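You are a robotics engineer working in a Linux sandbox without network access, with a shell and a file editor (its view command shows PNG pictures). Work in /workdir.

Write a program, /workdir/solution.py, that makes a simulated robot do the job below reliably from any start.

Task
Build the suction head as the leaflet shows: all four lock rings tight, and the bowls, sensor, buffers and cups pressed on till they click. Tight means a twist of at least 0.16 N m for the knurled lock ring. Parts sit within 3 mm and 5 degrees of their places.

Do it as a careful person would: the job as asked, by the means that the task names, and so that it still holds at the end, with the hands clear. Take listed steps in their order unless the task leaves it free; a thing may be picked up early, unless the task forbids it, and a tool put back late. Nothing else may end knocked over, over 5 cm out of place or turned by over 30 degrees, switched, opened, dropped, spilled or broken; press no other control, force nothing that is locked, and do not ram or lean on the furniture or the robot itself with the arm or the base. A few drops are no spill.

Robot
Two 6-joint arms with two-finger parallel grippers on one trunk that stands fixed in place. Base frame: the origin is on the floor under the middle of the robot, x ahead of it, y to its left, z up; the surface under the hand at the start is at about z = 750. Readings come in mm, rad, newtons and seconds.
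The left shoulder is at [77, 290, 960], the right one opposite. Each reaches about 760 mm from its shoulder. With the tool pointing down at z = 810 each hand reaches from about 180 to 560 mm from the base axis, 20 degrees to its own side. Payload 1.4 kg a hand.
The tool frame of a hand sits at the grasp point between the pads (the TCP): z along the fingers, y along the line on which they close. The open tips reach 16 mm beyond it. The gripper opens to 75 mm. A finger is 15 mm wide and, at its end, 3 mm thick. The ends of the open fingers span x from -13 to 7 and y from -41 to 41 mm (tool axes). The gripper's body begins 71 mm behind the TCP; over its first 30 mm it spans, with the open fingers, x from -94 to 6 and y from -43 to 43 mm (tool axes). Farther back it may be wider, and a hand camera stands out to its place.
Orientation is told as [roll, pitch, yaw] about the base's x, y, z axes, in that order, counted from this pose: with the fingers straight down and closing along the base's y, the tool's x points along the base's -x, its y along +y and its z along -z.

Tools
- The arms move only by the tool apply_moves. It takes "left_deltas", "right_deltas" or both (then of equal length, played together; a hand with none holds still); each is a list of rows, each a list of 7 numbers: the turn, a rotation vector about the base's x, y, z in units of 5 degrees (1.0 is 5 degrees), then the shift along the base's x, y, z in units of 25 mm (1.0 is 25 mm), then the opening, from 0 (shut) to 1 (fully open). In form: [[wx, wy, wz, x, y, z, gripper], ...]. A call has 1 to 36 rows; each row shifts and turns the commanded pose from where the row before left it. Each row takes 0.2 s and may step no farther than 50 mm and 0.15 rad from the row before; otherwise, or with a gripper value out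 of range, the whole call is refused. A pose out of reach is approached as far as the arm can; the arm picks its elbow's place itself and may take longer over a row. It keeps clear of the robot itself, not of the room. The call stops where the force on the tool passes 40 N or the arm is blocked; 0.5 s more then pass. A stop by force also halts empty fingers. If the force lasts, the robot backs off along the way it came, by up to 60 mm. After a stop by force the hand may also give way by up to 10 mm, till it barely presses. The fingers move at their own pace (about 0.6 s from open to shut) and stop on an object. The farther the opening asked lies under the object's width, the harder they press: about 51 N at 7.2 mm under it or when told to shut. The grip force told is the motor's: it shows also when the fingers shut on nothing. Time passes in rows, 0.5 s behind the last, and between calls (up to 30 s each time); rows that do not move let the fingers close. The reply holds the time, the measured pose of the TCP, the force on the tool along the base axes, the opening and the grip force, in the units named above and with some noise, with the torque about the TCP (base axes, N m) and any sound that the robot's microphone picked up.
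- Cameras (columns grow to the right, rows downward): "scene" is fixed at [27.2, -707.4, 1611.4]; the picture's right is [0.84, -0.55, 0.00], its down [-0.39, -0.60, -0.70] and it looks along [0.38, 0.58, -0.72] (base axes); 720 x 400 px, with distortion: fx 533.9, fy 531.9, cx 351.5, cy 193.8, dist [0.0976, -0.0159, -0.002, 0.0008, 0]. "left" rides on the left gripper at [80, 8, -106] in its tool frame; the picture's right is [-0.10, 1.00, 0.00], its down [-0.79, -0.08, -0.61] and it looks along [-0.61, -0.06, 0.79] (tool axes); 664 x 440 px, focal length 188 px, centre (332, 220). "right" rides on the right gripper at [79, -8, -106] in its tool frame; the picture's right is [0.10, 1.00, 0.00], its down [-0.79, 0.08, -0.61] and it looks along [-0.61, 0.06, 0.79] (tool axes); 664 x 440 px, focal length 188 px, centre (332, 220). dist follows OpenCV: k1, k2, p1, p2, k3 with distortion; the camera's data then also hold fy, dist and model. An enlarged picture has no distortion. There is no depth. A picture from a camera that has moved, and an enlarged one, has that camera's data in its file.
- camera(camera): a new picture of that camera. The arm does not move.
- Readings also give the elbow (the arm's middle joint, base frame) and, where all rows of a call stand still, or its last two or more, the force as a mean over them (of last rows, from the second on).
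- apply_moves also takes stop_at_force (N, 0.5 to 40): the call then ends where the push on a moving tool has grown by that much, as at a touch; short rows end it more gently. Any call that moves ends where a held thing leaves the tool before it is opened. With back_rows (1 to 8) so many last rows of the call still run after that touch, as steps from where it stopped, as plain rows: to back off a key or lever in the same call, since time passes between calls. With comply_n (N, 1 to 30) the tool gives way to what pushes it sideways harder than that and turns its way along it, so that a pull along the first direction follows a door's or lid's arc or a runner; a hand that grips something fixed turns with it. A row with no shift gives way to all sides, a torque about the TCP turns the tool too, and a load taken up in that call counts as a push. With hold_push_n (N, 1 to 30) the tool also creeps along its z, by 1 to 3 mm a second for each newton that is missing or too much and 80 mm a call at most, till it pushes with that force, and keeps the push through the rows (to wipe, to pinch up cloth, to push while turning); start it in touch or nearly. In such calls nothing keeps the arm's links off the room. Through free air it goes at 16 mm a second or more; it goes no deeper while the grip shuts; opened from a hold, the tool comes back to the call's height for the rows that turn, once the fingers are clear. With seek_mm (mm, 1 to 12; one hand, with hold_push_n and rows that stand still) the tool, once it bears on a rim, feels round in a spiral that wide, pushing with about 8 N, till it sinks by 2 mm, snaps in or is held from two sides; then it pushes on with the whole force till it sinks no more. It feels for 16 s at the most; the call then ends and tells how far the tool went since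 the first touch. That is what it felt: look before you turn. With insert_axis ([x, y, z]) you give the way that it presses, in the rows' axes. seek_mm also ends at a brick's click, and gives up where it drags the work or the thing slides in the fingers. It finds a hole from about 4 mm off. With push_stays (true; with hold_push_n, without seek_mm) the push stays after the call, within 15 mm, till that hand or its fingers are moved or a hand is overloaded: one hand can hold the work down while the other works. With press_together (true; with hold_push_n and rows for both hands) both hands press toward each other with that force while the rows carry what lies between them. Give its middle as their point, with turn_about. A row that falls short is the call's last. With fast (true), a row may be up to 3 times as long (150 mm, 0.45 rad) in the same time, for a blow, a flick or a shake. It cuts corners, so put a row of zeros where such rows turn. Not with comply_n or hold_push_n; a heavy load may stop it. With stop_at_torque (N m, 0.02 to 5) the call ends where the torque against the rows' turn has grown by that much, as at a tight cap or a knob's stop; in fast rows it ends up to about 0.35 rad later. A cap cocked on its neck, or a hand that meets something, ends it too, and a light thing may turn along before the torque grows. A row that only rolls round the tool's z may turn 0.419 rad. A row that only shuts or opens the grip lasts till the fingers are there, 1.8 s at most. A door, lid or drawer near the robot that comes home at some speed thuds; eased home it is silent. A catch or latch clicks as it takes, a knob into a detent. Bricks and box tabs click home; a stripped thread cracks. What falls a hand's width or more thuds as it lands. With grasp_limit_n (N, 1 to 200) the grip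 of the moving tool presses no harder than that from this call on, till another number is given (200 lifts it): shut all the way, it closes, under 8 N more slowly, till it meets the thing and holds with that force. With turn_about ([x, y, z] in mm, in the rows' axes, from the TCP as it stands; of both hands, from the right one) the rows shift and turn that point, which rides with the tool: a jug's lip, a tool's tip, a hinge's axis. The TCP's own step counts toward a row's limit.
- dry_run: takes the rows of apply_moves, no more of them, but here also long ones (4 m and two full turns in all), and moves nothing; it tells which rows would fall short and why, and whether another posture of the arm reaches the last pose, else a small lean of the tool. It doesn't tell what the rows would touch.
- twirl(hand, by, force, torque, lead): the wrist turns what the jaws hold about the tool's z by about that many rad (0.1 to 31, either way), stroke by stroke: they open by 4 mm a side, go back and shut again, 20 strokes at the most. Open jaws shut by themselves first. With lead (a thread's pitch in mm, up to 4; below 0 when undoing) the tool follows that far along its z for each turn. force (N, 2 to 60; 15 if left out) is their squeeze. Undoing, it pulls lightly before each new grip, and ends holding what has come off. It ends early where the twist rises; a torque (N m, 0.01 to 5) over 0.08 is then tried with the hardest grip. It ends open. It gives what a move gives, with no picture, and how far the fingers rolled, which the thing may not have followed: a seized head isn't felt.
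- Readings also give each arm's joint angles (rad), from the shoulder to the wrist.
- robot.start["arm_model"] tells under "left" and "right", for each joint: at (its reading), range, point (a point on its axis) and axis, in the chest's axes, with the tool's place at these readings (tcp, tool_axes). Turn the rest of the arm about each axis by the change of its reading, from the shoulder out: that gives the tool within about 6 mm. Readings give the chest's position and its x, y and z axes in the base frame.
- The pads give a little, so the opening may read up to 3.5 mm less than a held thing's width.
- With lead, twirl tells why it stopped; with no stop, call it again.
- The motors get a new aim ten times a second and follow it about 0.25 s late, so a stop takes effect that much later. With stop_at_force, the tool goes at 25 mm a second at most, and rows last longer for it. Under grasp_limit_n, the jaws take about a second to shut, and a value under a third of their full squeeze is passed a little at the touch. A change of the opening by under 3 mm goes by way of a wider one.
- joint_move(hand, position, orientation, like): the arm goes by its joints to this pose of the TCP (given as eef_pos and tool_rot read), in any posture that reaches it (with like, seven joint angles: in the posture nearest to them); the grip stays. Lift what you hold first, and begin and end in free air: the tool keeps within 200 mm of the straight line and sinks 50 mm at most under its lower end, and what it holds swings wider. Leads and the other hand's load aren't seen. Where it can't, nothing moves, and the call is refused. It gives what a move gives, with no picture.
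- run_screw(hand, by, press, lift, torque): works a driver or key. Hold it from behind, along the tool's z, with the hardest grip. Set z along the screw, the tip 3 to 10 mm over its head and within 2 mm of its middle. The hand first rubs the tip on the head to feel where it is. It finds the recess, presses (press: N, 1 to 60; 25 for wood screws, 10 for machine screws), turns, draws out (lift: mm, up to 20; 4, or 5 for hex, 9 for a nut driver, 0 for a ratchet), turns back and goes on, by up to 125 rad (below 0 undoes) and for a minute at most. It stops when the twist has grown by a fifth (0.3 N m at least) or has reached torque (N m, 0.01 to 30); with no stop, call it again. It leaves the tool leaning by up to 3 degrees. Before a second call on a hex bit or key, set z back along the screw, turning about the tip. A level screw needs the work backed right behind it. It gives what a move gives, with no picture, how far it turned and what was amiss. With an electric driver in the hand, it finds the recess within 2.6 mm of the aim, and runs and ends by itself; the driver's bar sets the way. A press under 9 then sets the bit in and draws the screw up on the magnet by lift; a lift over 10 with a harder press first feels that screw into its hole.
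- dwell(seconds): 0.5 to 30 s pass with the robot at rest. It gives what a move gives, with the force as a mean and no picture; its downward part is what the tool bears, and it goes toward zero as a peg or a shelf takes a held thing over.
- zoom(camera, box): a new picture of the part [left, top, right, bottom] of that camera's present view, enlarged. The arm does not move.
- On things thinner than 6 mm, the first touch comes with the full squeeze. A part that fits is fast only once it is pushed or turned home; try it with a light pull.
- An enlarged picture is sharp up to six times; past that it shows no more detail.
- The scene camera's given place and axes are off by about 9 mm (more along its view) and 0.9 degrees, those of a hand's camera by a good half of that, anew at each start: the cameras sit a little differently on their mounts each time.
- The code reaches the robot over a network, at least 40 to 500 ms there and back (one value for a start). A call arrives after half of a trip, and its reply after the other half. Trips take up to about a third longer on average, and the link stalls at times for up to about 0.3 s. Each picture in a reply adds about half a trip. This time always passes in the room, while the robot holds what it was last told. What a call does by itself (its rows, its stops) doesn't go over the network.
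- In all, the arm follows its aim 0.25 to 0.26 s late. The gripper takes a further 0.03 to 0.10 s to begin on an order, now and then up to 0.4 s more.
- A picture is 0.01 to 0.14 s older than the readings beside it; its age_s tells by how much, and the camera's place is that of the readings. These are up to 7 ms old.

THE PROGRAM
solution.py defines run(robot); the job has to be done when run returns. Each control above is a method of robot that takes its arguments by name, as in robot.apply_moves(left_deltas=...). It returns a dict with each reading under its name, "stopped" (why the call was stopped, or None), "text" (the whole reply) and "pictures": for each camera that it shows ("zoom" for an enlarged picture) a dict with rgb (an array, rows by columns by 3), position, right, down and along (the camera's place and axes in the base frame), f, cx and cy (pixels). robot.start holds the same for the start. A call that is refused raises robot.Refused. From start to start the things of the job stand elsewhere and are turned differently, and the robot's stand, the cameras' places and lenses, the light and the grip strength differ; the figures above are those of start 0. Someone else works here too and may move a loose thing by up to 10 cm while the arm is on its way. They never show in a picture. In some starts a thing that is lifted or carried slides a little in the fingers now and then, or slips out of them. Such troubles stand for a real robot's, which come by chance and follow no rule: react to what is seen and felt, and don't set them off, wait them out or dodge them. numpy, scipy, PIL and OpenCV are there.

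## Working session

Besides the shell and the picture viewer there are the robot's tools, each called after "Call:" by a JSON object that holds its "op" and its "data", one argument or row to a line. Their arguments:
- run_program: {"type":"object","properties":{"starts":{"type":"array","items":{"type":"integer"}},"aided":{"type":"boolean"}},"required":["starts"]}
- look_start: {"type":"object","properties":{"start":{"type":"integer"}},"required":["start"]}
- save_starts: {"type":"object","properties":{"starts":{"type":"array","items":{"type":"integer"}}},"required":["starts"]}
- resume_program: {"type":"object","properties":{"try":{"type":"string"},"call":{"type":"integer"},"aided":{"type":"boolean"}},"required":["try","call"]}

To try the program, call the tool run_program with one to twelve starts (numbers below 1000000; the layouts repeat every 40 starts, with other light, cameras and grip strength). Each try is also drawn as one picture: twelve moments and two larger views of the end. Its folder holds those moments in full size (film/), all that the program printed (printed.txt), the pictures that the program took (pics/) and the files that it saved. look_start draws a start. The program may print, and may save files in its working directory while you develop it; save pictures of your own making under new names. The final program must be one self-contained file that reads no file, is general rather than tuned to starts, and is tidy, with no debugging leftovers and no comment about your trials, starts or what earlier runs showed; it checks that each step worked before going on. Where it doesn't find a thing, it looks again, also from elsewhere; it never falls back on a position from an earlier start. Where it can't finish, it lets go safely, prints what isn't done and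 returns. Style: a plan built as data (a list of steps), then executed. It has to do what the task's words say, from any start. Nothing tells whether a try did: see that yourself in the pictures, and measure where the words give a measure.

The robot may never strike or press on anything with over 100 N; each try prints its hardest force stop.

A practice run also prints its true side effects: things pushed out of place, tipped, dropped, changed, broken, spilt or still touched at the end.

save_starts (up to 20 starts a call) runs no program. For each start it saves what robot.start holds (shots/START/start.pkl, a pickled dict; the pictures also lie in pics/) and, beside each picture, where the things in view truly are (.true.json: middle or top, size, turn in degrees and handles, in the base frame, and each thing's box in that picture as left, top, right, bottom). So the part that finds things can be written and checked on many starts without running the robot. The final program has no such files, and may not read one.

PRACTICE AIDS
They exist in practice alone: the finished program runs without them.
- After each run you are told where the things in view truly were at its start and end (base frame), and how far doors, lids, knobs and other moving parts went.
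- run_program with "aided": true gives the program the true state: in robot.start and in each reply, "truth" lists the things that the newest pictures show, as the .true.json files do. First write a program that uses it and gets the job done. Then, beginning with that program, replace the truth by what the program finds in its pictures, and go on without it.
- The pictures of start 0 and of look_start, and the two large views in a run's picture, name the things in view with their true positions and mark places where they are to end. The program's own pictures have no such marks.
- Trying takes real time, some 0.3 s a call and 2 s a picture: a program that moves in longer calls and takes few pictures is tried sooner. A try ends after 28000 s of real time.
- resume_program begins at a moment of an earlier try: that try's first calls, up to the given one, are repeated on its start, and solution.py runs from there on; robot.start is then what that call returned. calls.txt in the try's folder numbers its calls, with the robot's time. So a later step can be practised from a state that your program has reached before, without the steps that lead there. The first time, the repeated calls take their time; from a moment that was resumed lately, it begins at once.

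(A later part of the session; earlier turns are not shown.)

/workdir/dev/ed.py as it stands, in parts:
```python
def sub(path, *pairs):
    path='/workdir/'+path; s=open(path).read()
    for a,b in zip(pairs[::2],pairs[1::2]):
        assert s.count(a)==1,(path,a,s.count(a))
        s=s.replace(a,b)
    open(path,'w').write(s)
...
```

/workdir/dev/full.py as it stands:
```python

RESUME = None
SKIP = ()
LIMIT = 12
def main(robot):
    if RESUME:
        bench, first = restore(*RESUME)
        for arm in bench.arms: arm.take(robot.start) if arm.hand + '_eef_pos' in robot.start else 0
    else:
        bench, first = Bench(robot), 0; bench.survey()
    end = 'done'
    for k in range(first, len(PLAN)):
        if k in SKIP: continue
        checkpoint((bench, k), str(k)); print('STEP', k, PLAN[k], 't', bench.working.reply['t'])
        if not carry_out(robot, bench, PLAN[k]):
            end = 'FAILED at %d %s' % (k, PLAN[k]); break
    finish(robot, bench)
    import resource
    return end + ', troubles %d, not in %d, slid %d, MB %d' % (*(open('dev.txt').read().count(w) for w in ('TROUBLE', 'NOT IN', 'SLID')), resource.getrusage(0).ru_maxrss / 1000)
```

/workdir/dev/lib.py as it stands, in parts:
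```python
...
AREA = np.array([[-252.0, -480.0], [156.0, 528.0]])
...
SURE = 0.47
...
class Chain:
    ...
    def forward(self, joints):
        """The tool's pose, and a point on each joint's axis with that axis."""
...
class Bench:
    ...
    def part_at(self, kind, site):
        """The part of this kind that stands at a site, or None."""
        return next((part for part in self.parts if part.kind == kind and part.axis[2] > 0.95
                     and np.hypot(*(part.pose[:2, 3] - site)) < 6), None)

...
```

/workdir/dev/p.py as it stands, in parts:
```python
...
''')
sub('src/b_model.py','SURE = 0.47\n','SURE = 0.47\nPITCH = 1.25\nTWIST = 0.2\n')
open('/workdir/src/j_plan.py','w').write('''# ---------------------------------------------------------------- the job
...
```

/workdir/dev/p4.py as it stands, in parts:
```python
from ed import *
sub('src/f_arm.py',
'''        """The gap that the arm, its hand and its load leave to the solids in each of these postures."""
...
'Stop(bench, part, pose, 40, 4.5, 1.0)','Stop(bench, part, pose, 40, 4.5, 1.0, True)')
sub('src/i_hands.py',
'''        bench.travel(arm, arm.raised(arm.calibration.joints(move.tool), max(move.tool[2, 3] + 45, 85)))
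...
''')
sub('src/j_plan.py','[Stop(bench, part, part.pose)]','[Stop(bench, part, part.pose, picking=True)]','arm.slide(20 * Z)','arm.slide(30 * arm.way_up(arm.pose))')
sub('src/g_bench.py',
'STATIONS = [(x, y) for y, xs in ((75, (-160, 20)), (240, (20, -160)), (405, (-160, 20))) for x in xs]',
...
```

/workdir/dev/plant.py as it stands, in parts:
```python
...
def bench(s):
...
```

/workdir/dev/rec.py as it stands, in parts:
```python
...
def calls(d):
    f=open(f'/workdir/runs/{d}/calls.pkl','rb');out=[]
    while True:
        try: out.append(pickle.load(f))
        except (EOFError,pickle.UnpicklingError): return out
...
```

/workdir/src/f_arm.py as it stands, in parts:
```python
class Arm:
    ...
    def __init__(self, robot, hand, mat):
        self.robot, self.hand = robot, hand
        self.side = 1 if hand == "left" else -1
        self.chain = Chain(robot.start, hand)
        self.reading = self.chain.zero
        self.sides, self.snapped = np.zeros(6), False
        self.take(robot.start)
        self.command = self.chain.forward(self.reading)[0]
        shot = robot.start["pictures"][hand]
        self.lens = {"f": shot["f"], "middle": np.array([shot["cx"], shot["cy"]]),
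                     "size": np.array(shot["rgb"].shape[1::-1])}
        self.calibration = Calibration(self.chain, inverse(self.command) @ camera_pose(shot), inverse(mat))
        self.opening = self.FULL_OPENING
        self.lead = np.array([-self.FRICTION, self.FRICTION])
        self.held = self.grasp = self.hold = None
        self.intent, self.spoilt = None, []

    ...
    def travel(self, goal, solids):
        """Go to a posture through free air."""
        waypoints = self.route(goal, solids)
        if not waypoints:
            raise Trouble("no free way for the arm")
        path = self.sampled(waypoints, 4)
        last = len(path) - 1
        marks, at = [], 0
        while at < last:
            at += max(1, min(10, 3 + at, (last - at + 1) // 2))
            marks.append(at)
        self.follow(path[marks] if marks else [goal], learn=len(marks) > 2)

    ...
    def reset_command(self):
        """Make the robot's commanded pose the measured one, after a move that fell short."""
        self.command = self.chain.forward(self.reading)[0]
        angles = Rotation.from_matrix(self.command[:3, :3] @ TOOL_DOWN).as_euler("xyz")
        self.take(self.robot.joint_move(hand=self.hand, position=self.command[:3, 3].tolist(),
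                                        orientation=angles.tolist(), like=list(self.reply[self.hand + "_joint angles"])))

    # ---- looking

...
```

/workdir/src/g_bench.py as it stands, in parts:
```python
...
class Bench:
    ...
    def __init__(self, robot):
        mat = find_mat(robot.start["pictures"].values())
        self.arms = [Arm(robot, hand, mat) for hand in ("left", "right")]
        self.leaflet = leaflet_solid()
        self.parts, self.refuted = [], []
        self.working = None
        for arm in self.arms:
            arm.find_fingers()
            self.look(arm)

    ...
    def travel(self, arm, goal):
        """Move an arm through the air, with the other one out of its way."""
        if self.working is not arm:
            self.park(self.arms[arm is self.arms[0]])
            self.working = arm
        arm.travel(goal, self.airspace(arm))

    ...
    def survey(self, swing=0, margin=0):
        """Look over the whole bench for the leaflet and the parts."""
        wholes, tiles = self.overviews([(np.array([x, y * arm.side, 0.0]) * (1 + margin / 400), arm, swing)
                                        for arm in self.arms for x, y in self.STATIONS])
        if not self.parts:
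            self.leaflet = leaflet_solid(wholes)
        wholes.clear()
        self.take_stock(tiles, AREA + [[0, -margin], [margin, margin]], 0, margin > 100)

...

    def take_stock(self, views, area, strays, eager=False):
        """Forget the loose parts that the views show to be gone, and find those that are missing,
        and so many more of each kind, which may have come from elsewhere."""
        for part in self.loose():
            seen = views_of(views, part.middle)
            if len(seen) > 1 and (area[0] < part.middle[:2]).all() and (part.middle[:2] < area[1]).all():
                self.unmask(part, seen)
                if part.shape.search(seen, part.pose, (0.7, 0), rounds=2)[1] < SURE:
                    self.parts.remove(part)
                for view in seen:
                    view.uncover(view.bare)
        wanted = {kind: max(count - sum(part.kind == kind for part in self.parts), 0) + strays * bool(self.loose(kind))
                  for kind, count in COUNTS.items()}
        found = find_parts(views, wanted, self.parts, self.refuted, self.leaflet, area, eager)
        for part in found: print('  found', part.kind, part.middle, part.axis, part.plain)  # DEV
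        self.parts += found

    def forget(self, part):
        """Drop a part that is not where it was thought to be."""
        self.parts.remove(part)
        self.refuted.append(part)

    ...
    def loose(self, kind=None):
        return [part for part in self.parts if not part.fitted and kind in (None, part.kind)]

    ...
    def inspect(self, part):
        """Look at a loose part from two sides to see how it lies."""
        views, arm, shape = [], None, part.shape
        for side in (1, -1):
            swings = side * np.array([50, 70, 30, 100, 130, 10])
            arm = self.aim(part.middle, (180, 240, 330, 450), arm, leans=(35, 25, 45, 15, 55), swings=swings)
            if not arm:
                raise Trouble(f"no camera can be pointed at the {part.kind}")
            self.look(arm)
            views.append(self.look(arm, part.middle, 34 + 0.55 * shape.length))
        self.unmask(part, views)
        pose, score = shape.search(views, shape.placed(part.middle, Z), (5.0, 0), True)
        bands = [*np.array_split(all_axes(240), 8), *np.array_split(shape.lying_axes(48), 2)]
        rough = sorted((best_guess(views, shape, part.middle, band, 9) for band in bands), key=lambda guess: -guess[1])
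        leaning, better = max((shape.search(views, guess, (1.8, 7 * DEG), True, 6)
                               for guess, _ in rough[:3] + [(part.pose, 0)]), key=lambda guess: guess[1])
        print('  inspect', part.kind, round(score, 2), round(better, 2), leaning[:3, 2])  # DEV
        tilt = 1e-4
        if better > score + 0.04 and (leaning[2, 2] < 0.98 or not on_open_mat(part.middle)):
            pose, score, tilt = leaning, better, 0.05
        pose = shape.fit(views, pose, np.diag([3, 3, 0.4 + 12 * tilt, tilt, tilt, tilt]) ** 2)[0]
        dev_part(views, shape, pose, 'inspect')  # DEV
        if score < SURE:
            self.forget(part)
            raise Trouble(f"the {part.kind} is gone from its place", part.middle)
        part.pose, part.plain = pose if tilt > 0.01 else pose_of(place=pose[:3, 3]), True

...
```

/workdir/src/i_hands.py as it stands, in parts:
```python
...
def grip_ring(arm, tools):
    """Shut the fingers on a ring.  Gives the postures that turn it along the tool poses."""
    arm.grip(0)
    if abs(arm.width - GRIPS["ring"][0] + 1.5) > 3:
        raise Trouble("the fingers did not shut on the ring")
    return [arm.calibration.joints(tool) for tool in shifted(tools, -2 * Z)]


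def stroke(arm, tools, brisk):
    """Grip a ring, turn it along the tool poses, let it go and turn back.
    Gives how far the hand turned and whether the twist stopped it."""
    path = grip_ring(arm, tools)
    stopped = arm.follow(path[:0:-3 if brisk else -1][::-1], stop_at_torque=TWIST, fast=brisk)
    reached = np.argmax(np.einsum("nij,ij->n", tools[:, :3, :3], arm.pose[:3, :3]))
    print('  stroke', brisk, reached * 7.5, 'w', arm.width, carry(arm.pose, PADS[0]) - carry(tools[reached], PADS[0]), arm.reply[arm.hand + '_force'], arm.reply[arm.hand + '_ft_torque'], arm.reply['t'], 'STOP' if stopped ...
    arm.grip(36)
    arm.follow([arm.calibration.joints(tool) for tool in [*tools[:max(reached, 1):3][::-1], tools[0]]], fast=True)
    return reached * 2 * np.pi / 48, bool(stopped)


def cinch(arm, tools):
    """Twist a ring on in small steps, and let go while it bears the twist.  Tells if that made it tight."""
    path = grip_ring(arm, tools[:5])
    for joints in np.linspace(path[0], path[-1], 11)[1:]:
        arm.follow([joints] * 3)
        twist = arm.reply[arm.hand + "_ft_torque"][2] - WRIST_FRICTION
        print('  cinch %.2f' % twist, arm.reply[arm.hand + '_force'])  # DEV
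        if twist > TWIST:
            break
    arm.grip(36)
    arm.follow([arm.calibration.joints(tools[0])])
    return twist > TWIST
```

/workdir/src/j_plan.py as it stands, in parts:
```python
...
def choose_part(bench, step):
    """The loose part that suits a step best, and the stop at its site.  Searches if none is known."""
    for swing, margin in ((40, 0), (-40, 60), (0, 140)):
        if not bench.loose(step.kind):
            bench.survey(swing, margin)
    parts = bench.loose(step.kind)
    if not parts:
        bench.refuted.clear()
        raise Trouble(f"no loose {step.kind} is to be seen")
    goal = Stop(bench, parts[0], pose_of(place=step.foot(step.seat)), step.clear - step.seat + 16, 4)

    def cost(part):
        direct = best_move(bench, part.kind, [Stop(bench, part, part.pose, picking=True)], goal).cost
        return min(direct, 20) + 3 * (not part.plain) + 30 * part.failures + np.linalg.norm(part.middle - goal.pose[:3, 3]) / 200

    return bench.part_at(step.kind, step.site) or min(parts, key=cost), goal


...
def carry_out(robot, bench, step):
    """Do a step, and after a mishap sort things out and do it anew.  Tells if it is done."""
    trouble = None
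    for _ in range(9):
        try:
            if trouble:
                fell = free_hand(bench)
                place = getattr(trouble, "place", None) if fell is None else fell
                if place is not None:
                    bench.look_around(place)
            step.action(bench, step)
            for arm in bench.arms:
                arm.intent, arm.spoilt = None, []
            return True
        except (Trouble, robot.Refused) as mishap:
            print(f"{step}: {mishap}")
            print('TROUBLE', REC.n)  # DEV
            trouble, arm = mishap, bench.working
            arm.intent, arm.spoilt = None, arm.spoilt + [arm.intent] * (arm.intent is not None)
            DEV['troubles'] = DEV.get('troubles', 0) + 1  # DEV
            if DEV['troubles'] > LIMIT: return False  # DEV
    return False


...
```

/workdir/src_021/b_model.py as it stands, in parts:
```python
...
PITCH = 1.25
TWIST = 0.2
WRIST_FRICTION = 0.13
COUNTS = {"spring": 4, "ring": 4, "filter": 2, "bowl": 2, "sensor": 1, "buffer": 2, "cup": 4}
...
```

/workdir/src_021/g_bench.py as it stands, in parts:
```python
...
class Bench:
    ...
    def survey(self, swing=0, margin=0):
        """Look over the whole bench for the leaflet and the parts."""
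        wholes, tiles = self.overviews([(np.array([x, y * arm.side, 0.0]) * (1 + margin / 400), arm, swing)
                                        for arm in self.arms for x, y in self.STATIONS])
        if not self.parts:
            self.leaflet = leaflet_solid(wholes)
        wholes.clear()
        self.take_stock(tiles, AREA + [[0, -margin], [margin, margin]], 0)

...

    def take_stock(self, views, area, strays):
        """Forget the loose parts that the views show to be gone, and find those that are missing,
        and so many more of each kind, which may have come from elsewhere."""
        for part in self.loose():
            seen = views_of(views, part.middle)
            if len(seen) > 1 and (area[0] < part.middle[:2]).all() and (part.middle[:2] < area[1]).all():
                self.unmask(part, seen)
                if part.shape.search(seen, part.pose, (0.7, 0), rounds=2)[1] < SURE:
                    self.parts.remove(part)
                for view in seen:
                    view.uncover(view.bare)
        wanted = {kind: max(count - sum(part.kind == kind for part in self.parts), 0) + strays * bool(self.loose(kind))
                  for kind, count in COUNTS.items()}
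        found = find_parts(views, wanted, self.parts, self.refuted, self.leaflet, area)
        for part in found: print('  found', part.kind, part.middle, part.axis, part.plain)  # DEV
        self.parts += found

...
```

```bash
cd /workdir/runs && grep -H '  inspect' 02[23]*/dev.txt | awk '{gsub(/[\[\]]/," "); if ($NF<0.97 && $NF>-0.97) print}' | sed 's/\/dev.txt://' | cut -c1-120; grep -H 'found' 02[23]*/dev.txt | awk '{gsub(/[\[\]]/," "); if ($(NF-1)<0.97) print}' | sed 's/\/dev.txt://' | cut -c1-120
```

```text
022_start10  inspect ring 0.57 0.77  -0.45 -0.01  0.89 
022_start10  inspect ring 0.57 0.7  -0.76  0.08  0.64 
022_start10  inspect bowl 0.33 0.77   1.   -0.08 -0.03 
022_start10  inspect bowl 0.26 0.8  -0.    1.    0.01 
022_start11  inspect filter 0.36 0.37  -0.33  0.94 -0.02 
022_start11  inspect filter 0.24 0.5  -0.8  -0.01 -0.6  
022_start11  inspect filter 0.22 0.47  0.89 0.01 0.46 
022_start11  inspect filter 0.3 0.39  -0.93  0.35  0.08 
022_start11  inspect filter 0.23 0.37   0.91 -0.03  0.41 
022_start11  inspect filter 0.23 0.36  -0.91  0.05 -0.42 
022_start11  inspect filter 0.24 0.49   0.78 -0.03  0.62 
022_start11  inspect filter 0.19 0.39   0.98 -0.01  0.17 
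022_start11  inspect filter 0.21 0.47  -0.73  0.04 -0.68 
022_start12  inspect ring 0.48 0.72  -0.99  0.12 -0.06 
022_start12  inspect ring 0.5 0.73   0.03  1.   -0.06 
022_start13  inspect filter 0.37 0.77   1.    0.04 -0.01 
022_start13  inspect filter 0.37 0.78   0.7  -0.71  0.   
022_start13  inspect buffer 0.28 0.75  -0.86  0.03 -0.5  
022_start13  inspect buffer 0.08 0.84  -0.71  0.71  0.   
022_start17  inspect ring 0.52 0.79  -1.    0.03 -0.07 
022_start17  inspect ring 0.52 0.74  -0.75 -0.66  0.04 
022_start19  inspect ring 0.61 0.8  -0.99  0.1  -0.05 
022_start19  inspect ring 0.55 0.77  -0.72 -0.69  0.05 
022_start2  inspect ring 0.64 0.77  -0.48  0.07  0.87 
022_start4  inspect ring 0.55 0.74  -0.74 -0.01  0.67 
022_start7  inspect sensor 0.11 0.87   0.71 -0.7  -0.01 
022_start7  inspect sensor 0.1 0.85  -0.   -1.    0.02 
022_start8  inspect filter 0.18 0.21   0.97  0.23 -0.05 
022_start8  inspect ring 0.48 0.61  -0.08  0.84  0.54 
022_start9  inspect ring 0.51 0.66  -0.32  0.07  0.94 
023_start0  inspect spring 0.0 0.0  -0.45 -0.89 -0.04 
023_start0  inspect ring 0.22 0.32   1.   -0.08  0.05 
023_start0  inspect ring 0.19 0.5  -0.98  0.06 -0.21 
023_start0  inspect ring 0.19 0.5  0.98 0.   0.21 
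023_start0  inspect ring 0.19 0.48   0.99 -0.04  0.17 
023_start0  inspect ring 0.23 0.59  -0.83 -0.04 -0.56 
023_start10  inspect spring 0.45 0.92   0.01  1.   -0.04 
023_start10  inspect ring 0.54 0.68  -0.77  0.05  0.64 
023_start10  inspect ring 0.6 0.73  -0.45 -0.    0.89 
023_start10  inspect bowl 0.3 0.85   1.   -0.06 -0.02 
023_start10  inspect bowl 0.26 0.8   0.01  1.   -0.   
023_start11  inspect filter 0.41 0.78  -0.99 -0.02 -0.1  
023_start11  inspect filter 0.37 0.81  -0.03  1.    0.   
023_start11  inspect cup 0.28 0.67  -0.96  0.05  0.28 
023_start13  inspect ring 0.09 0.24  -0.99 -0.    0.15 
023_start13  inspect filter 0.39 0.79  -1.   -0.04  0.01 
023_start13  inspect filter 0.31 0.75  -0.7  -0.71  0.01 
023_start13  inspect buffer 0.26 0.75  -0.92 -0.01 -0.4  
023_start13  inspect buffer 0.2 0.85  -0.71  0.7  -0.01 
023_start15  inspect ring 0.25 0.61   0.99 -0.    0.12 
023_start15  inspect ring 0.22 0.57  -1.    0.01  0.03 
023_start15  inspect ring 0.23 0.52  -1.    0.02  0.03 
023_start18  inspect spring 0.42 0.88   0.99 -0.12  0.   
023_start18  inspect spring 0.41 0.89  -0.03 -1.   -0.   
023_start18  inspect spring 0.41 0.89  -0.03 -1.   -0.   
023_start18  inspect spring 0.36 0.89   0.03 -1.   -0.06 
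023_start18  inspect ring 0.07 0.08  -0.98 -0.2   0.02 
023_start18  inspect cup 0.17 0.66  -0.97  0.01  0.24 
023_start18  inspect cup 0.29 0.85   0.01 -0.97  0.26 
023_start19  inspect ring 0.61 0.82  -0.99  0.1  -0.03 
023_start19  inspect ring 0.53 0.76   0.72  0.69 -0.02 
023_start19  inspect cup 0.23 0.7   0.89 -0.38  0.26 
023_start3  inspect spring 0.02 0.03   0.01  1.   -0.02 
023_start3  inspect cup 0.21 0.76  -0.96  0.    0.28 
023_start7  inspect sensor 0.1 0.85   0.71 -0.7   0.03 
023_start7  inspect sensor 0.11 0.85   0.03 -1.   -0.   
023_start9  inspect ring 0.6 0.75  -0.32  0.06  0.94 
022_start11  found cup  -217.85  -68.23    2.92   -0.97  0.    0.26  False
022_start11  found filter   47.1  109.64  40.97   -0.    1.   -0.09  False
022_start11  found filter  100.86  30.26   4.07   -0.81  0.01 -0.58  False
022_start11  found ring   96.73 -95.92   4.05    0.99 -0.    0.14  False
022_start11  found filter   47.97 -99.36  42.19   -1.   -0.01 -0.02  False
022_start11  found filter  101.31 -13.91   3.73    0.83 -0.04  0.56  False
022_start11  found filter  101.97  -3.32   2.04   -0.9   0.02 -0.44  False
022_start11  found filter  101.77 -23.69   2.29   -0.89  0.02 -0.46  False
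022_start11  found filter  102.81 -71.36   2.7    -0.82  0.03 -0.57  False
022_start12  found ring  -211.97  314.59    0.94   -1.    0.03 -0.01  False
022_start13  found filter  -223.62  204.71   -1.89   1.   0.04 0.01  False
022_start13  found buffer  -204.61  -39.56    7.84   -0.86  0.02 -0.51  False
022_start17  found spring  -215.67   81.21   -4.62    1.    0.02 -0.02  False
022_start19  found cup   109.83 -261.17    3.07    0.93 -0.26  0.25  False
022_start2  found cup  -219.38 -225.73    2.78   -0.96  0.11  0.27  False
022_start7  found sensor   -88.69 -244.38    9.03   -0.69  0.72 -0.    False
023_start0  found ring  -176.03   63.19   21.59    0.85 -0.01  0.53  False
023_start0  found ring  -74.57  26.63  34.88   0.66 0.02 0.75  False
023_start0  found ring   89.1  107.62  14.91   -0.84 -0.05 -0.54  False
023_start10  found spring  -144.34  415.07   -3.99   -0.01  1.   -0.07  False
023_start10  found bowl   124.7  -293.45    4.64    1.   -0.06 -0.01  False
023_start11  found cup  -218.18  -68.22    2.78   -0.96  0.01  0.27  False
023_start11  found filter  -218.26  361.47   -1.57   1.   0.02 0.04  False
023_start13  found buffer  -205.01  -39.15    8.04   -0.85  0.04 -0.52  False
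023_start13  found filter  -224.22  204.97   -1.86    1.   -0.01  0.01  False
023_start18  found spring  -62.52 417.93  -3.79    0.09  0.99 -0.09  False
023_start18  found cup  -221.85 -109.48    2.77   -0.96  0.02  0.27  False
023_start19  found cup   109.67 -260.9     3.42    0.93 -0.28  0.24  False
023_start3  found cup  -218.87 -234.99    3.26   -0.97 -0.01  0.24  False
023_start7  found sensor  -102.54 -230.04    9.38    0.69 -0.72  0.02  False
```

```bash
cd /workdir && cp -r src src_023 && cat dev/ed.py && cat > dev/p5.py <<'E'
from ed import *
sub('src/f_arm.py',
'''        self.command = self.chain.forward(self.reading)[0]
        shot =''','''        self.command, self.adrift = self.chain.forward(self.reading)[0], False
        shot =''',
'''                self.command = self.chain.forward(self.reading)[0]
                return self.reply
''','''                self.command, self.adrift = self.chain.forward(self.reading)[0], True
                return self.reply
''',
'''        """Go to a posture through free air."""
''','''        """Go to a posture through free air."""
        if self.adrift:
            self.reset_command()
''',
'''        """Make the robot's commanded pose the measured one, after a move that fell short."""
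        self.command = self.chain.forward(self.reading)[0]
''','''        """Make the robot's commanded pose the measured one.  Rows count from that pose,
        and it is in doubt after a move that fell short or a stop of either arm."""
        self.command, self.adrift = self.chain.forward(self.reading)[0], True
''',
'''like=list(self.reply[self.hand + "_joint angles"])))
''','''like=list(self.reply[self.hand + "_joint angles"])))
        self.adrift = False
''')
sub('src/g_bench.py',
'''            self.working = arm
''','''            self.working, arm.adrift = arm, True
''',
'''        self.working = None
''','''        self.working, self.eager = None, False
''',
'''        if score < SURE:
            self.forget(part)''','''        if score < SURE + 0.15 * (tilt > 0.01 and not self.eager):
            self.forget(part)''',
'''        self.take_stock(tiles, AREA + [[0, -margin], [margin, margin]], 0, margin > 100)''','''        self.take_stock(tiles, AREA + [[0, -margin], [margin, margin]], 0)''',
'''    def take_stock(self, views, area, strays, eager=False):''','''    def take_stock(self, views, area, strays):''',
'''self.leaflet, area, eager)''','''self.leaflet, area, self.eager)''')
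sub('src/j_plan.py',
'''    """The loose part that suits a step best, and the stop at its site.  Searches if none is known."""
    for swing, margin in ((40, 0), (-40, 60), (0, 140)):
        if not bench.loose(step.kind):
            bench.survey(swing, margin)
''','''    """The loose part that suits a step best, and the stop at its site.
    Searches ever farther and more eagerly if none is known, or only such as keep failing."""
    if all(part.failures > 2 for part in bench.loose(step.kind)):
        for part in bench.loose(step.kind):
            bench.forget(part)
    for swing, margin in ((40, 0), (-40, 60), (0, 140)):
        if not bench.loose(step.kind):
            bench.eager = margin > 100
            bench.survey(swing, margin)
''',
'''    for _ in range(9):
        try:
            if trouble:''','''    for _ in range(14):
        try:
            if trouble:''',
'''            for arm in bench.arms:
                arm.intent, arm.spoilt = None, []
''','''            bench.eager = False
            for arm in bench.arms:
                arm.intent, arm.spoilt = None, []
''')
E
cd dev && python p5.py && python build.py full.py && grep -n 'adrift' ../src/*.py
```

```text
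def sub(path, *pairs):
    path='/workdir/'+path; s=open(path).read()
    for a,b in zip(pairs[::2],pairs[1::2]):
        assert s.count(a)==1,(path,a,s.count(a))
        s=s.replace(a,b)
    open(path,'w').write(s)
def cut(path, start, end, new=''):
    path='/workdir/'+path; s=open(path).read(); assert s.count(start)==1,(start,s.count(start))
    i=s.index(start); j=s.index(end,i) if end else len(s)
    open(path,'w').write(s[:i]+new+s[j:])
../src/f_arm.py:16:        self.command, self.adrift = self.chain.forward(self.reading)[0], False
../src/f_arm.py:154:                self.command, self.adrift = self.chain.forward(self.reading)[0], True
../src/f_arm.py:186:        if self.adrift:
../src/f_arm.py:271:        self.command, self.adrift = self.chain.forward(self.reading)[0], True
../src/f_arm.py:275:        self.adrift = False
../src/g_bench.py:34:            self.working, arm.adrift = arm, True
```

```bash
cd /workdir && python - <<'E'
import sys; sys.path.insert(0,'dev')
from ed import *
sub('src/j_plan.py','''    if all(part.failures > 2 for part in bench.loose(step.kind)):
''','''    begun = bench.part_at(step.kind, step.site)
    if not begun and all(part.failures > 2 for part in bench.loose(step.kind)):
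''','''    return bench.part_at(step.kind, step.site) or min''','''    return begun or min''')
E
cd runs; for r in 023_*; do echo -n "$r: "; awk '/^sweep/{printf " || %s/%d ", $3, $4; n=0} /  stroke/{tot+=$3; if ($NF=="STOP") {printf "T%d ", tot}} /  cinch/{printf "%s ", $2} /  height ring/{if (tot>0) {printf "h%s", $NF}; tot=0}' $r/dev.txt; echo; done
```

```text
023_start0:  || 120.0/40 T2160 0.04 0.16 0.15 0.19 0.18 0.21 h26.36] || 142.5/19 T2152 0.17 0.19 0.22 h26.38] || 172.5/20 T2160 0.17 0.17 0.20 0.19 0.49 h25.31]
023_start10:  || 165.0/20 T2152 0.13 0.17 0.23 h26.26] || 232.5/0 T2152 0.23 h25.75] || 240.0/0 T2152 0.12 0.15 0.17 0.19 0.36 h24.93] || 240.0/0 T2167 0.15 0.19 0.21 h25.99]
023_start11:  || 120.0/39 T2160 0.14 0.10 0.19 0.27 h26.23] || 127.5/29 T2152 0.11 0.19 0.17 0.29 h26.37] || 187.5/9 T2137 0.05 0.07 0.16 0.16 0.19 0.23 h26.42] || 225.0/9 T2160 0.18 0.17 0.34 h26.62]
023_start13:  || 135.0/39 T2160 0.01 0.11 0.16 0.20 0.22 h26.29] || 232.5/9 T2160 0.16 0.20 0.25 h26.33] || 202.5/9 T2160 0.10 0.21 h26.88] || 232.5/0 T2152 0.18 0.21 h26.52]
023_start15:  || 232.5/9 T2152 0.12 0.16 0.19 0.19 0.45 h26.21] || 240.0/0 T2160 0.13 0.20 0.24 h26.43] || 240.0/0 T2160 0.16 0.20 0.24 h25.06] || 240.0/0 T2160 0.16 0.20 0.20 0.20 0.15 0.48 h26.43]
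023_start18:  || 225.0/9 T2160 0.14 0.16 0.34 h] || 240.0/0 T2152 0.16 0.17 0.18 0.22 h26.42] || 240.0/0 T2152 0.17 0.21 h26.02] || 240.0/0 T2160 0.16 0.17 0.22 h]
023_start19:  || 232.5/10 T2152 0.03 0.13 0.25 h26.17] || 240.0/0 T2160 0.20 0.19 0.17 0.25 h] || 240.0/0 T2152 0.12 0.17 0.14 0.32 h24.33] || 247.5/0 T2167 0.16 0.20 0.33 h26.16]
023_start3:  || 232.5/9 T2160 0.20 0.25 h] || 232.5/0 T2160 0.15 0.20 0.21 h26.52] || 240.0/0 T2152 0.11 0.16 0.21 h25.97] || 247.5/0 T2167 0.10 0.18 0.32 h26.61]
023_start5:  || 240.0/0 T2160 0.13 0.19 0.19 0.29 h26.23] || 240.0/0 T2160 0.13 0.17 0.23 h27.04] || 240.0/0 T2152 0.20 0.19 0.25 h25.79] || 232.5/9 T2160 0.18 0.19 0.54 h26.34]
023_start6:  || 240.0/0 T2160 0.07 0.17 0.18 0.22 h26.41] || 240.0/0 T2160 0.21 h26.77] || 240.0/0 T2152 0.17 0.20 0.19 0.28 h24.02] || 240.0/0 T2160 0.14 0.20 0.20 0.22 h26.65]
023_start7:  || 240.0/0 T2152 0.17 0.21 h26.39] || 247.5/0 T2152 0.16 0.17 0.19 0.20 0.49 h26.46] || 240.0/0 T2152 0.13 0.20 0.21 h26.57] || 240.0/0 T2160 0.18 0.21 h26.33]
023_start9:  || 240.0/0 T2160 0.18 0.19 0.23 h26.27] || 240.0/0 T2160 0.19 0.18 0.22 h26.48] || 225.0/9 T2152 0.09 0.17 0.15 0.24 h25.61] || 240.0/0 T2152 0.20 0.22 h26.36]
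```

```bash
cd /workdir/runs; grep -n 'cmd' 017_start5/dev.txt | sed -E 's/F \[[^]]*\]//' | cut -c1-110 | tail -75; cd ../dev; python - <<'E'
from rec import *
for run in ['023_start7']:
    C=calls(run)
    for n,(name,a,r) in enumerate(C):
        if 'torque grew' in (r.get('stopped') or ''):
            h='left' if 'left_deltas' in a else 'right'
            for m in range(n-1,n+11):
                r=C[m][2]
                if 't' in r: print(m,len(C[m][1].get(h+'_deltas',[])),'cmd %.1f'%(5*sum(x[2] for x in C[m][1].get(h+'_deltas',[]))),'yaw %.1f'%np.degrees(r[h+'_tool_rot'][2]),r[h+'_ft_torque'],r[h+'_gripper_width'],r[h+'_force'])
            print()
E
```

```text
1:   cmd -1.5 yaw -0.1 146 t 313.5  M [ 0.03 -0.01  0.01] w 24.9  
2:   cmd -3.0 yaw -0.3 147 t 314.8  M [ 0.03 -0.12  0.16] w 24.9  
3:   cmd -4.5 yaw -0.9 148 t 316.2  M [0.05 0.06 0.24] w 24.9  
4:   cmd -6.0 yaw -2.0 149 t 317.6  M [0.01 0.25 0.28] w 24.9  
5:   cmd -7.5 yaw -3.5 150 t 319.0  M [0.03 0.18 0.31] w 24.9  
6:   cmd -9.0 yaw -4.8 151 t 320.3  M [0.01 0.21 0.33] w 24.9  
7:   cmd -10.5 yaw -6.4 152 t 321.7  M [ 0.03 -0.25  0.37] w 24.9  
8:   cmd -12.0 yaw -7.6 153 t 323.1  M [-0.06  0.06  0.37] w 24.9  
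9:   cmd -13.5 yaw -9.4 154 t 324.4  M [-0.07 -0.01  0.32] w 24.9  
10:   cmd -15.0 yaw -10.4 155 t 325.8  M [-0.07  0.22  0.32] w 24.9  
11:   cmd -16.5 yaw -12.1 156 t 327.2  M [-0.15 -0.15  0.37] w 24.9  
12:   cmd -18.0 yaw -13.7 157 t 328.6  M [-0.01 -0.32  0.39] w 24.9  
13:   cmd -21.0 yaw -15.3 158 t 329.9  M [ 0.03 -0.23  0.61] w 24.9  
14:   cmd -24.0 yaw -18.1 159 t 331.3  M [-0.07 -0.09  0.61] w 25.0  
15:   cmd -27.0 yaw -21.6 160 t 332.7  M [-0.02  0.03  0.52] w 25.0  
16:   cmd -30.0 yaw -25.0 161 t 334.0  M [-0.08 -0.09  0.46] w 24.9  
17:   cmd -33.0 yaw -28.7 162 t 335.4  M [ 0.   -0.14  0.37] w 24.8  
18:   cmd -36.0 yaw -32.2 163 t 336.8  M [-0.07  0.    0.25] w 24.3  
19:   cmd -39.0 yaw -34.6 164 t 338.1  M [-0.06  0.04  0.38] w 24.2  
20:   cmd -42.0 yaw -36.6 165 t 339.5  M [-0.02 -0.06  0.51] w 24.2  
21:   cmd -45.0 yaw -38.6 166 t 340.9  M [-0.06 -0.14  0.66] w 24.3  
22:   cmd -48.0 yaw -40.7 167 t 342.3  M [-0.1  -0.17  0.76] w 24.5  
23:   cmd -51.0 yaw -44.5 168 t 343.6  M [-0.1  -0.14  0.64] w 24.9  
24:   cmd -54.0 yaw -47.8 169 t 345.0  M [-0.02 -0.17  0.61] w 24.7  
25:   cmd -60.0 yaw -55.0 170 t 346.4  M [-0.06 -0.15  0.43] w 24.6  
26:   cmd -66.0 yaw -61.5 171 t 347.7  M [-0.08 -0.11  0.33] w 24.4  
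27:   cmd -72.0 yaw -67.0 172 t 349.1  M [-0.11 -0.06  0.44] w 24.2  
28:   cmd -78.0 yaw -75.3 173 t 350.5  M [-0.05 -0.1   0.07] w 23.4  
29:   cmd -84.0 yaw -80.9 174 t 351.9  M [-0.17  0.03  0.12] w 22.8  
30:   cmd -90.0 yaw -86.2 175 t 353.2  M [-0.17 -0.06  0.29] w 22.6  
31:   cmd -96.0 yaw -93.5 176 t 354.4  M [ 0.01 -0.03 -0.06] w 0.0 stopped in row 4 (right hand): the held thi
298 1 cmd 0.0 yaw 109.2 [0.0, 0.16, 0.03] 24.5 [5.0, -0.3, 0.1]
299 31 cmd -232.4 yaw 48.5 [-0.05, -0.04, -0.16] 24.1 [2.2, 0.5, 1.2]
300 1 cmd 0.0 yaw 49.0 [-0.01, 0.04, -0.05] 36.4 [2.0, -0.2, 0.8]
301 4 cmd 60.9 yaw 110.4 [-0.04, 0.0, -0.03] 36.4 [5.1, 0.6, -0.1]
302 1 cmd 0.0 yaw 110.4 [-0.03, 0.04, -0.02] 24.1 [2.0, 0.1, -0.1]
303 3 cmd -3.1 yaw 108.9 [0.06, -0.4, 0.3] 24.1 [-6.3, -0.2, -0.7]
304 3 cmd -3.0 yaw 106.2 [0.02, -0.22, 0.34] 24.1 [-7.0, -0.8, -0.7]
305 1 cmd 0.0 yaw 105.1 [-0.02, -0.04, 0.09] 36.1 [-6.0, -0.5, -0.1]
306 1 cmd 6.2 yaw 110.2 [0.0, 0.04, -0.01] 36.1 [5.9, 0.7, -0.4]
307 5 cmd 0.7 yaw 111.4 [0.02, -0.06, -0.01] 36.1 [-1.0, 0.2, -2.7]
309 14 cmd -52.1 yaw 58.0 [-0.04, 0.08, 0.04] 40.1 [0.4, -0.1, 2.3]

368 1 cmd 0.0 yaw 87.6 [0.05, 0.12, -0.02] 24.7 [3.7, -0.5, -0.2]
369 32 cmd -239.9 yaw -145.9 [-0.03, -0.04, -0.14] 24.7 [-0.9, 1.3, 0.5]
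370 1 cmd 0.0 yaw -145.7 [0.03, -0.05, -0.02] 35.9 [-0.8, 1.2, 0.0]
371 12 cmd 232.1 yaw 87.2 [0.02, -0.03, -0.05] 35.9 [3.4, 0.0, -1.2]
372 1 cmd 0.0 yaw 87.1 [0.06, 0.11, -0.07] 24.9 [4.1, -1.0, 0.1]
373 3 cmd -3.1 yaw 85.2 [-0.15, -0.24, 0.29] 24.9 [-5.7, 1.7, 1.0]
374 3 cmd -3.2 yaw 82.4 [-0.15, -0.28, 0.3] 24.9 [-5.9, 2.7, 0.3]
375 3 cmd -2.8 yaw 79.6 [-0.07, -0.23, 0.32] 24.9 [-4.4, 1.0, 1.0]
376 3 cmd -3.0 yaw 76.5 [-0.11, -0.28, 0.33] 24.9 [-5.4, 3.3, 0.9]
377 3 cmd -3.2 yaw 75.2 [-0.02, -0.18, 0.62] 24.9 [-3.0, 0.9, 0.3]
378 1 cmd 0.0 yaw 72.3 [0.07, 0.05, 0.08] 35.9 [-2.1, 2.0, 1.1]
379 2 cmd 15.4 yaw 86.9 [0.05, 0.02, -0.05] 35.9 [4.5, -1.4, -0.4]

447 1 cmd 0.0 yaw 116.9 [-0.02, 0.04, -0.04] 24.4 [4.7, 0.8, 0.7]
448 31 cmd -232.5 yaw 57.2 [0.04, -0.06, -0.17] 24.4 [2.8, 1.0, 1.4]
449 1 cmd 0.0 yaw 57.8 [0.03, 0.0, -0.06] 36.2 [2.6, 0.5, -0.4]
450 4 cmd 59.1 yaw 117.4 [0.04, 0.07, 0.0] 36.2 [4.9, 2.1, -0.7]
451 1 cmd 0.0 yaw 117.5 [0.0, 0.04, -0.01] 24.1 [1.7, 0.4, 0.6]
452 3 cmd -3.1 yaw 115.9 [0.09, -0.33, 0.26] 24.1 [-5.0, -1.9, -0.3]
453 3 cmd -3.4 yaw 113.0 [0.01, -0.41, 0.33] 24.1 [-5.9, -1.1, -0.3]
454 3 cmd -2.6 yaw 110.0 [0.06, -0.42, 0.34] 24.1 [-7.6, -1.4, 0.0]
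455 1 cmd 0.0 yaw 108.9 [-0.02, 0.02, 0.07] 36.2 [-4.3, -0.4, -0.2]
456 2 cmd 9.1 yaw 117.1 [0.03, 0.02, -0.02] 36.2 [3.9, 1.0, -0.3]
457 5 cmd 0.2 yaw 117.4 [0.05, -0.05, -0.01] 36.2 [-0.6, 0.2, -2.7]

530 1 cmd 0.0 yaw 86.8 [0.09, 0.3, -0.06] 24.8 [3.5, -1.0, 0.1]
531 31 cmd -232.4 yaw 20.9 [-0.24, 0.02, -0.22] 24.8 [1.3, 0.2, 1.0]
532 1 cmd 0.0 yaw 21.3 [0.01, 0.0, -0.02] 35.9 [0.5, -0.4, -0.7]
533 4 cmd 64.9 yaw 86.4 [0.01, 0.03, -0.03] 35.9 [3.9, -0.9, 0.1]
534 1 cmd 0.0 yaw 86.6 [0.11, 0.32, -0.09] 24.4 [3.8, -1.1, 0.3]
535 3 cmd -3.2 yaw 85.2 [-0.07, -0.18, 0.31] 24.4 [-4.7, 0.8, 1.8]
536 3 cmd -3.0 yaw 82.0 [-0.14, -0.25, 0.34] 24.4 [-5.4, 1.4, 1.5]
537 1 cmd 0.0 yaw 81.0 [0.04, 0.04, 0.03] 35.5 [-3.1, 0.7, 0.2]
538 1 cmd 6.7 yaw 87.0 [0.04, -0.07, -0.04] 35.5 [4.4, -1.5, -0.4]
539 5 cmd -0.4 yaw 87.0 [-0.02, -0.03, 0.01] 35.5 [0.8, -1.1, -2.3]
541 17 cmd -60.0 yaw 18.6 [-0.11, -0.02, 0.04] 35.5 [0.1, -0.6, 1.6]
```

```bash
cd /workdir && cat > dev/p6.py <<'E'
from ed import *
sub('src/b_model.py','''TWIST = 0.2
''','''SNUG, TIGHT = 0.2, 0.3  # twists in N m
''')
sub('src/i_hands.py','stop_at_torque=TWIST','stop_at_torque=SNUG',
'''np.linspace(path[0], path[-1], 11)[1:]''','''np.linspace(path[0], path[-1], 20)[1:]''',
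'''grip_ring(arm, tools[:5])''','''grip_ring(arm, tools[:6])''',
'''        if twist > TWIST:
''','''        if twist > TIGHT:
''','return twist > TWIST','return twist > TIGHT')
E
grep -n TWIST src/*.py; cd dev; python p6.py; grep -n TWIST ../src/*.py; python build.py full.py
```

```text
src/b_model.py:23:TWIST = 0.2
src/i_hands.py:178:    stopped = arm.follow(path[:0:-3 if brisk else -1][::-1], stop_at_torque=TWIST, fast=brisk)
src/i_hands.py:193:        if twist > TWIST:
src/i_hands.py:197:    return twist > TWIST
```

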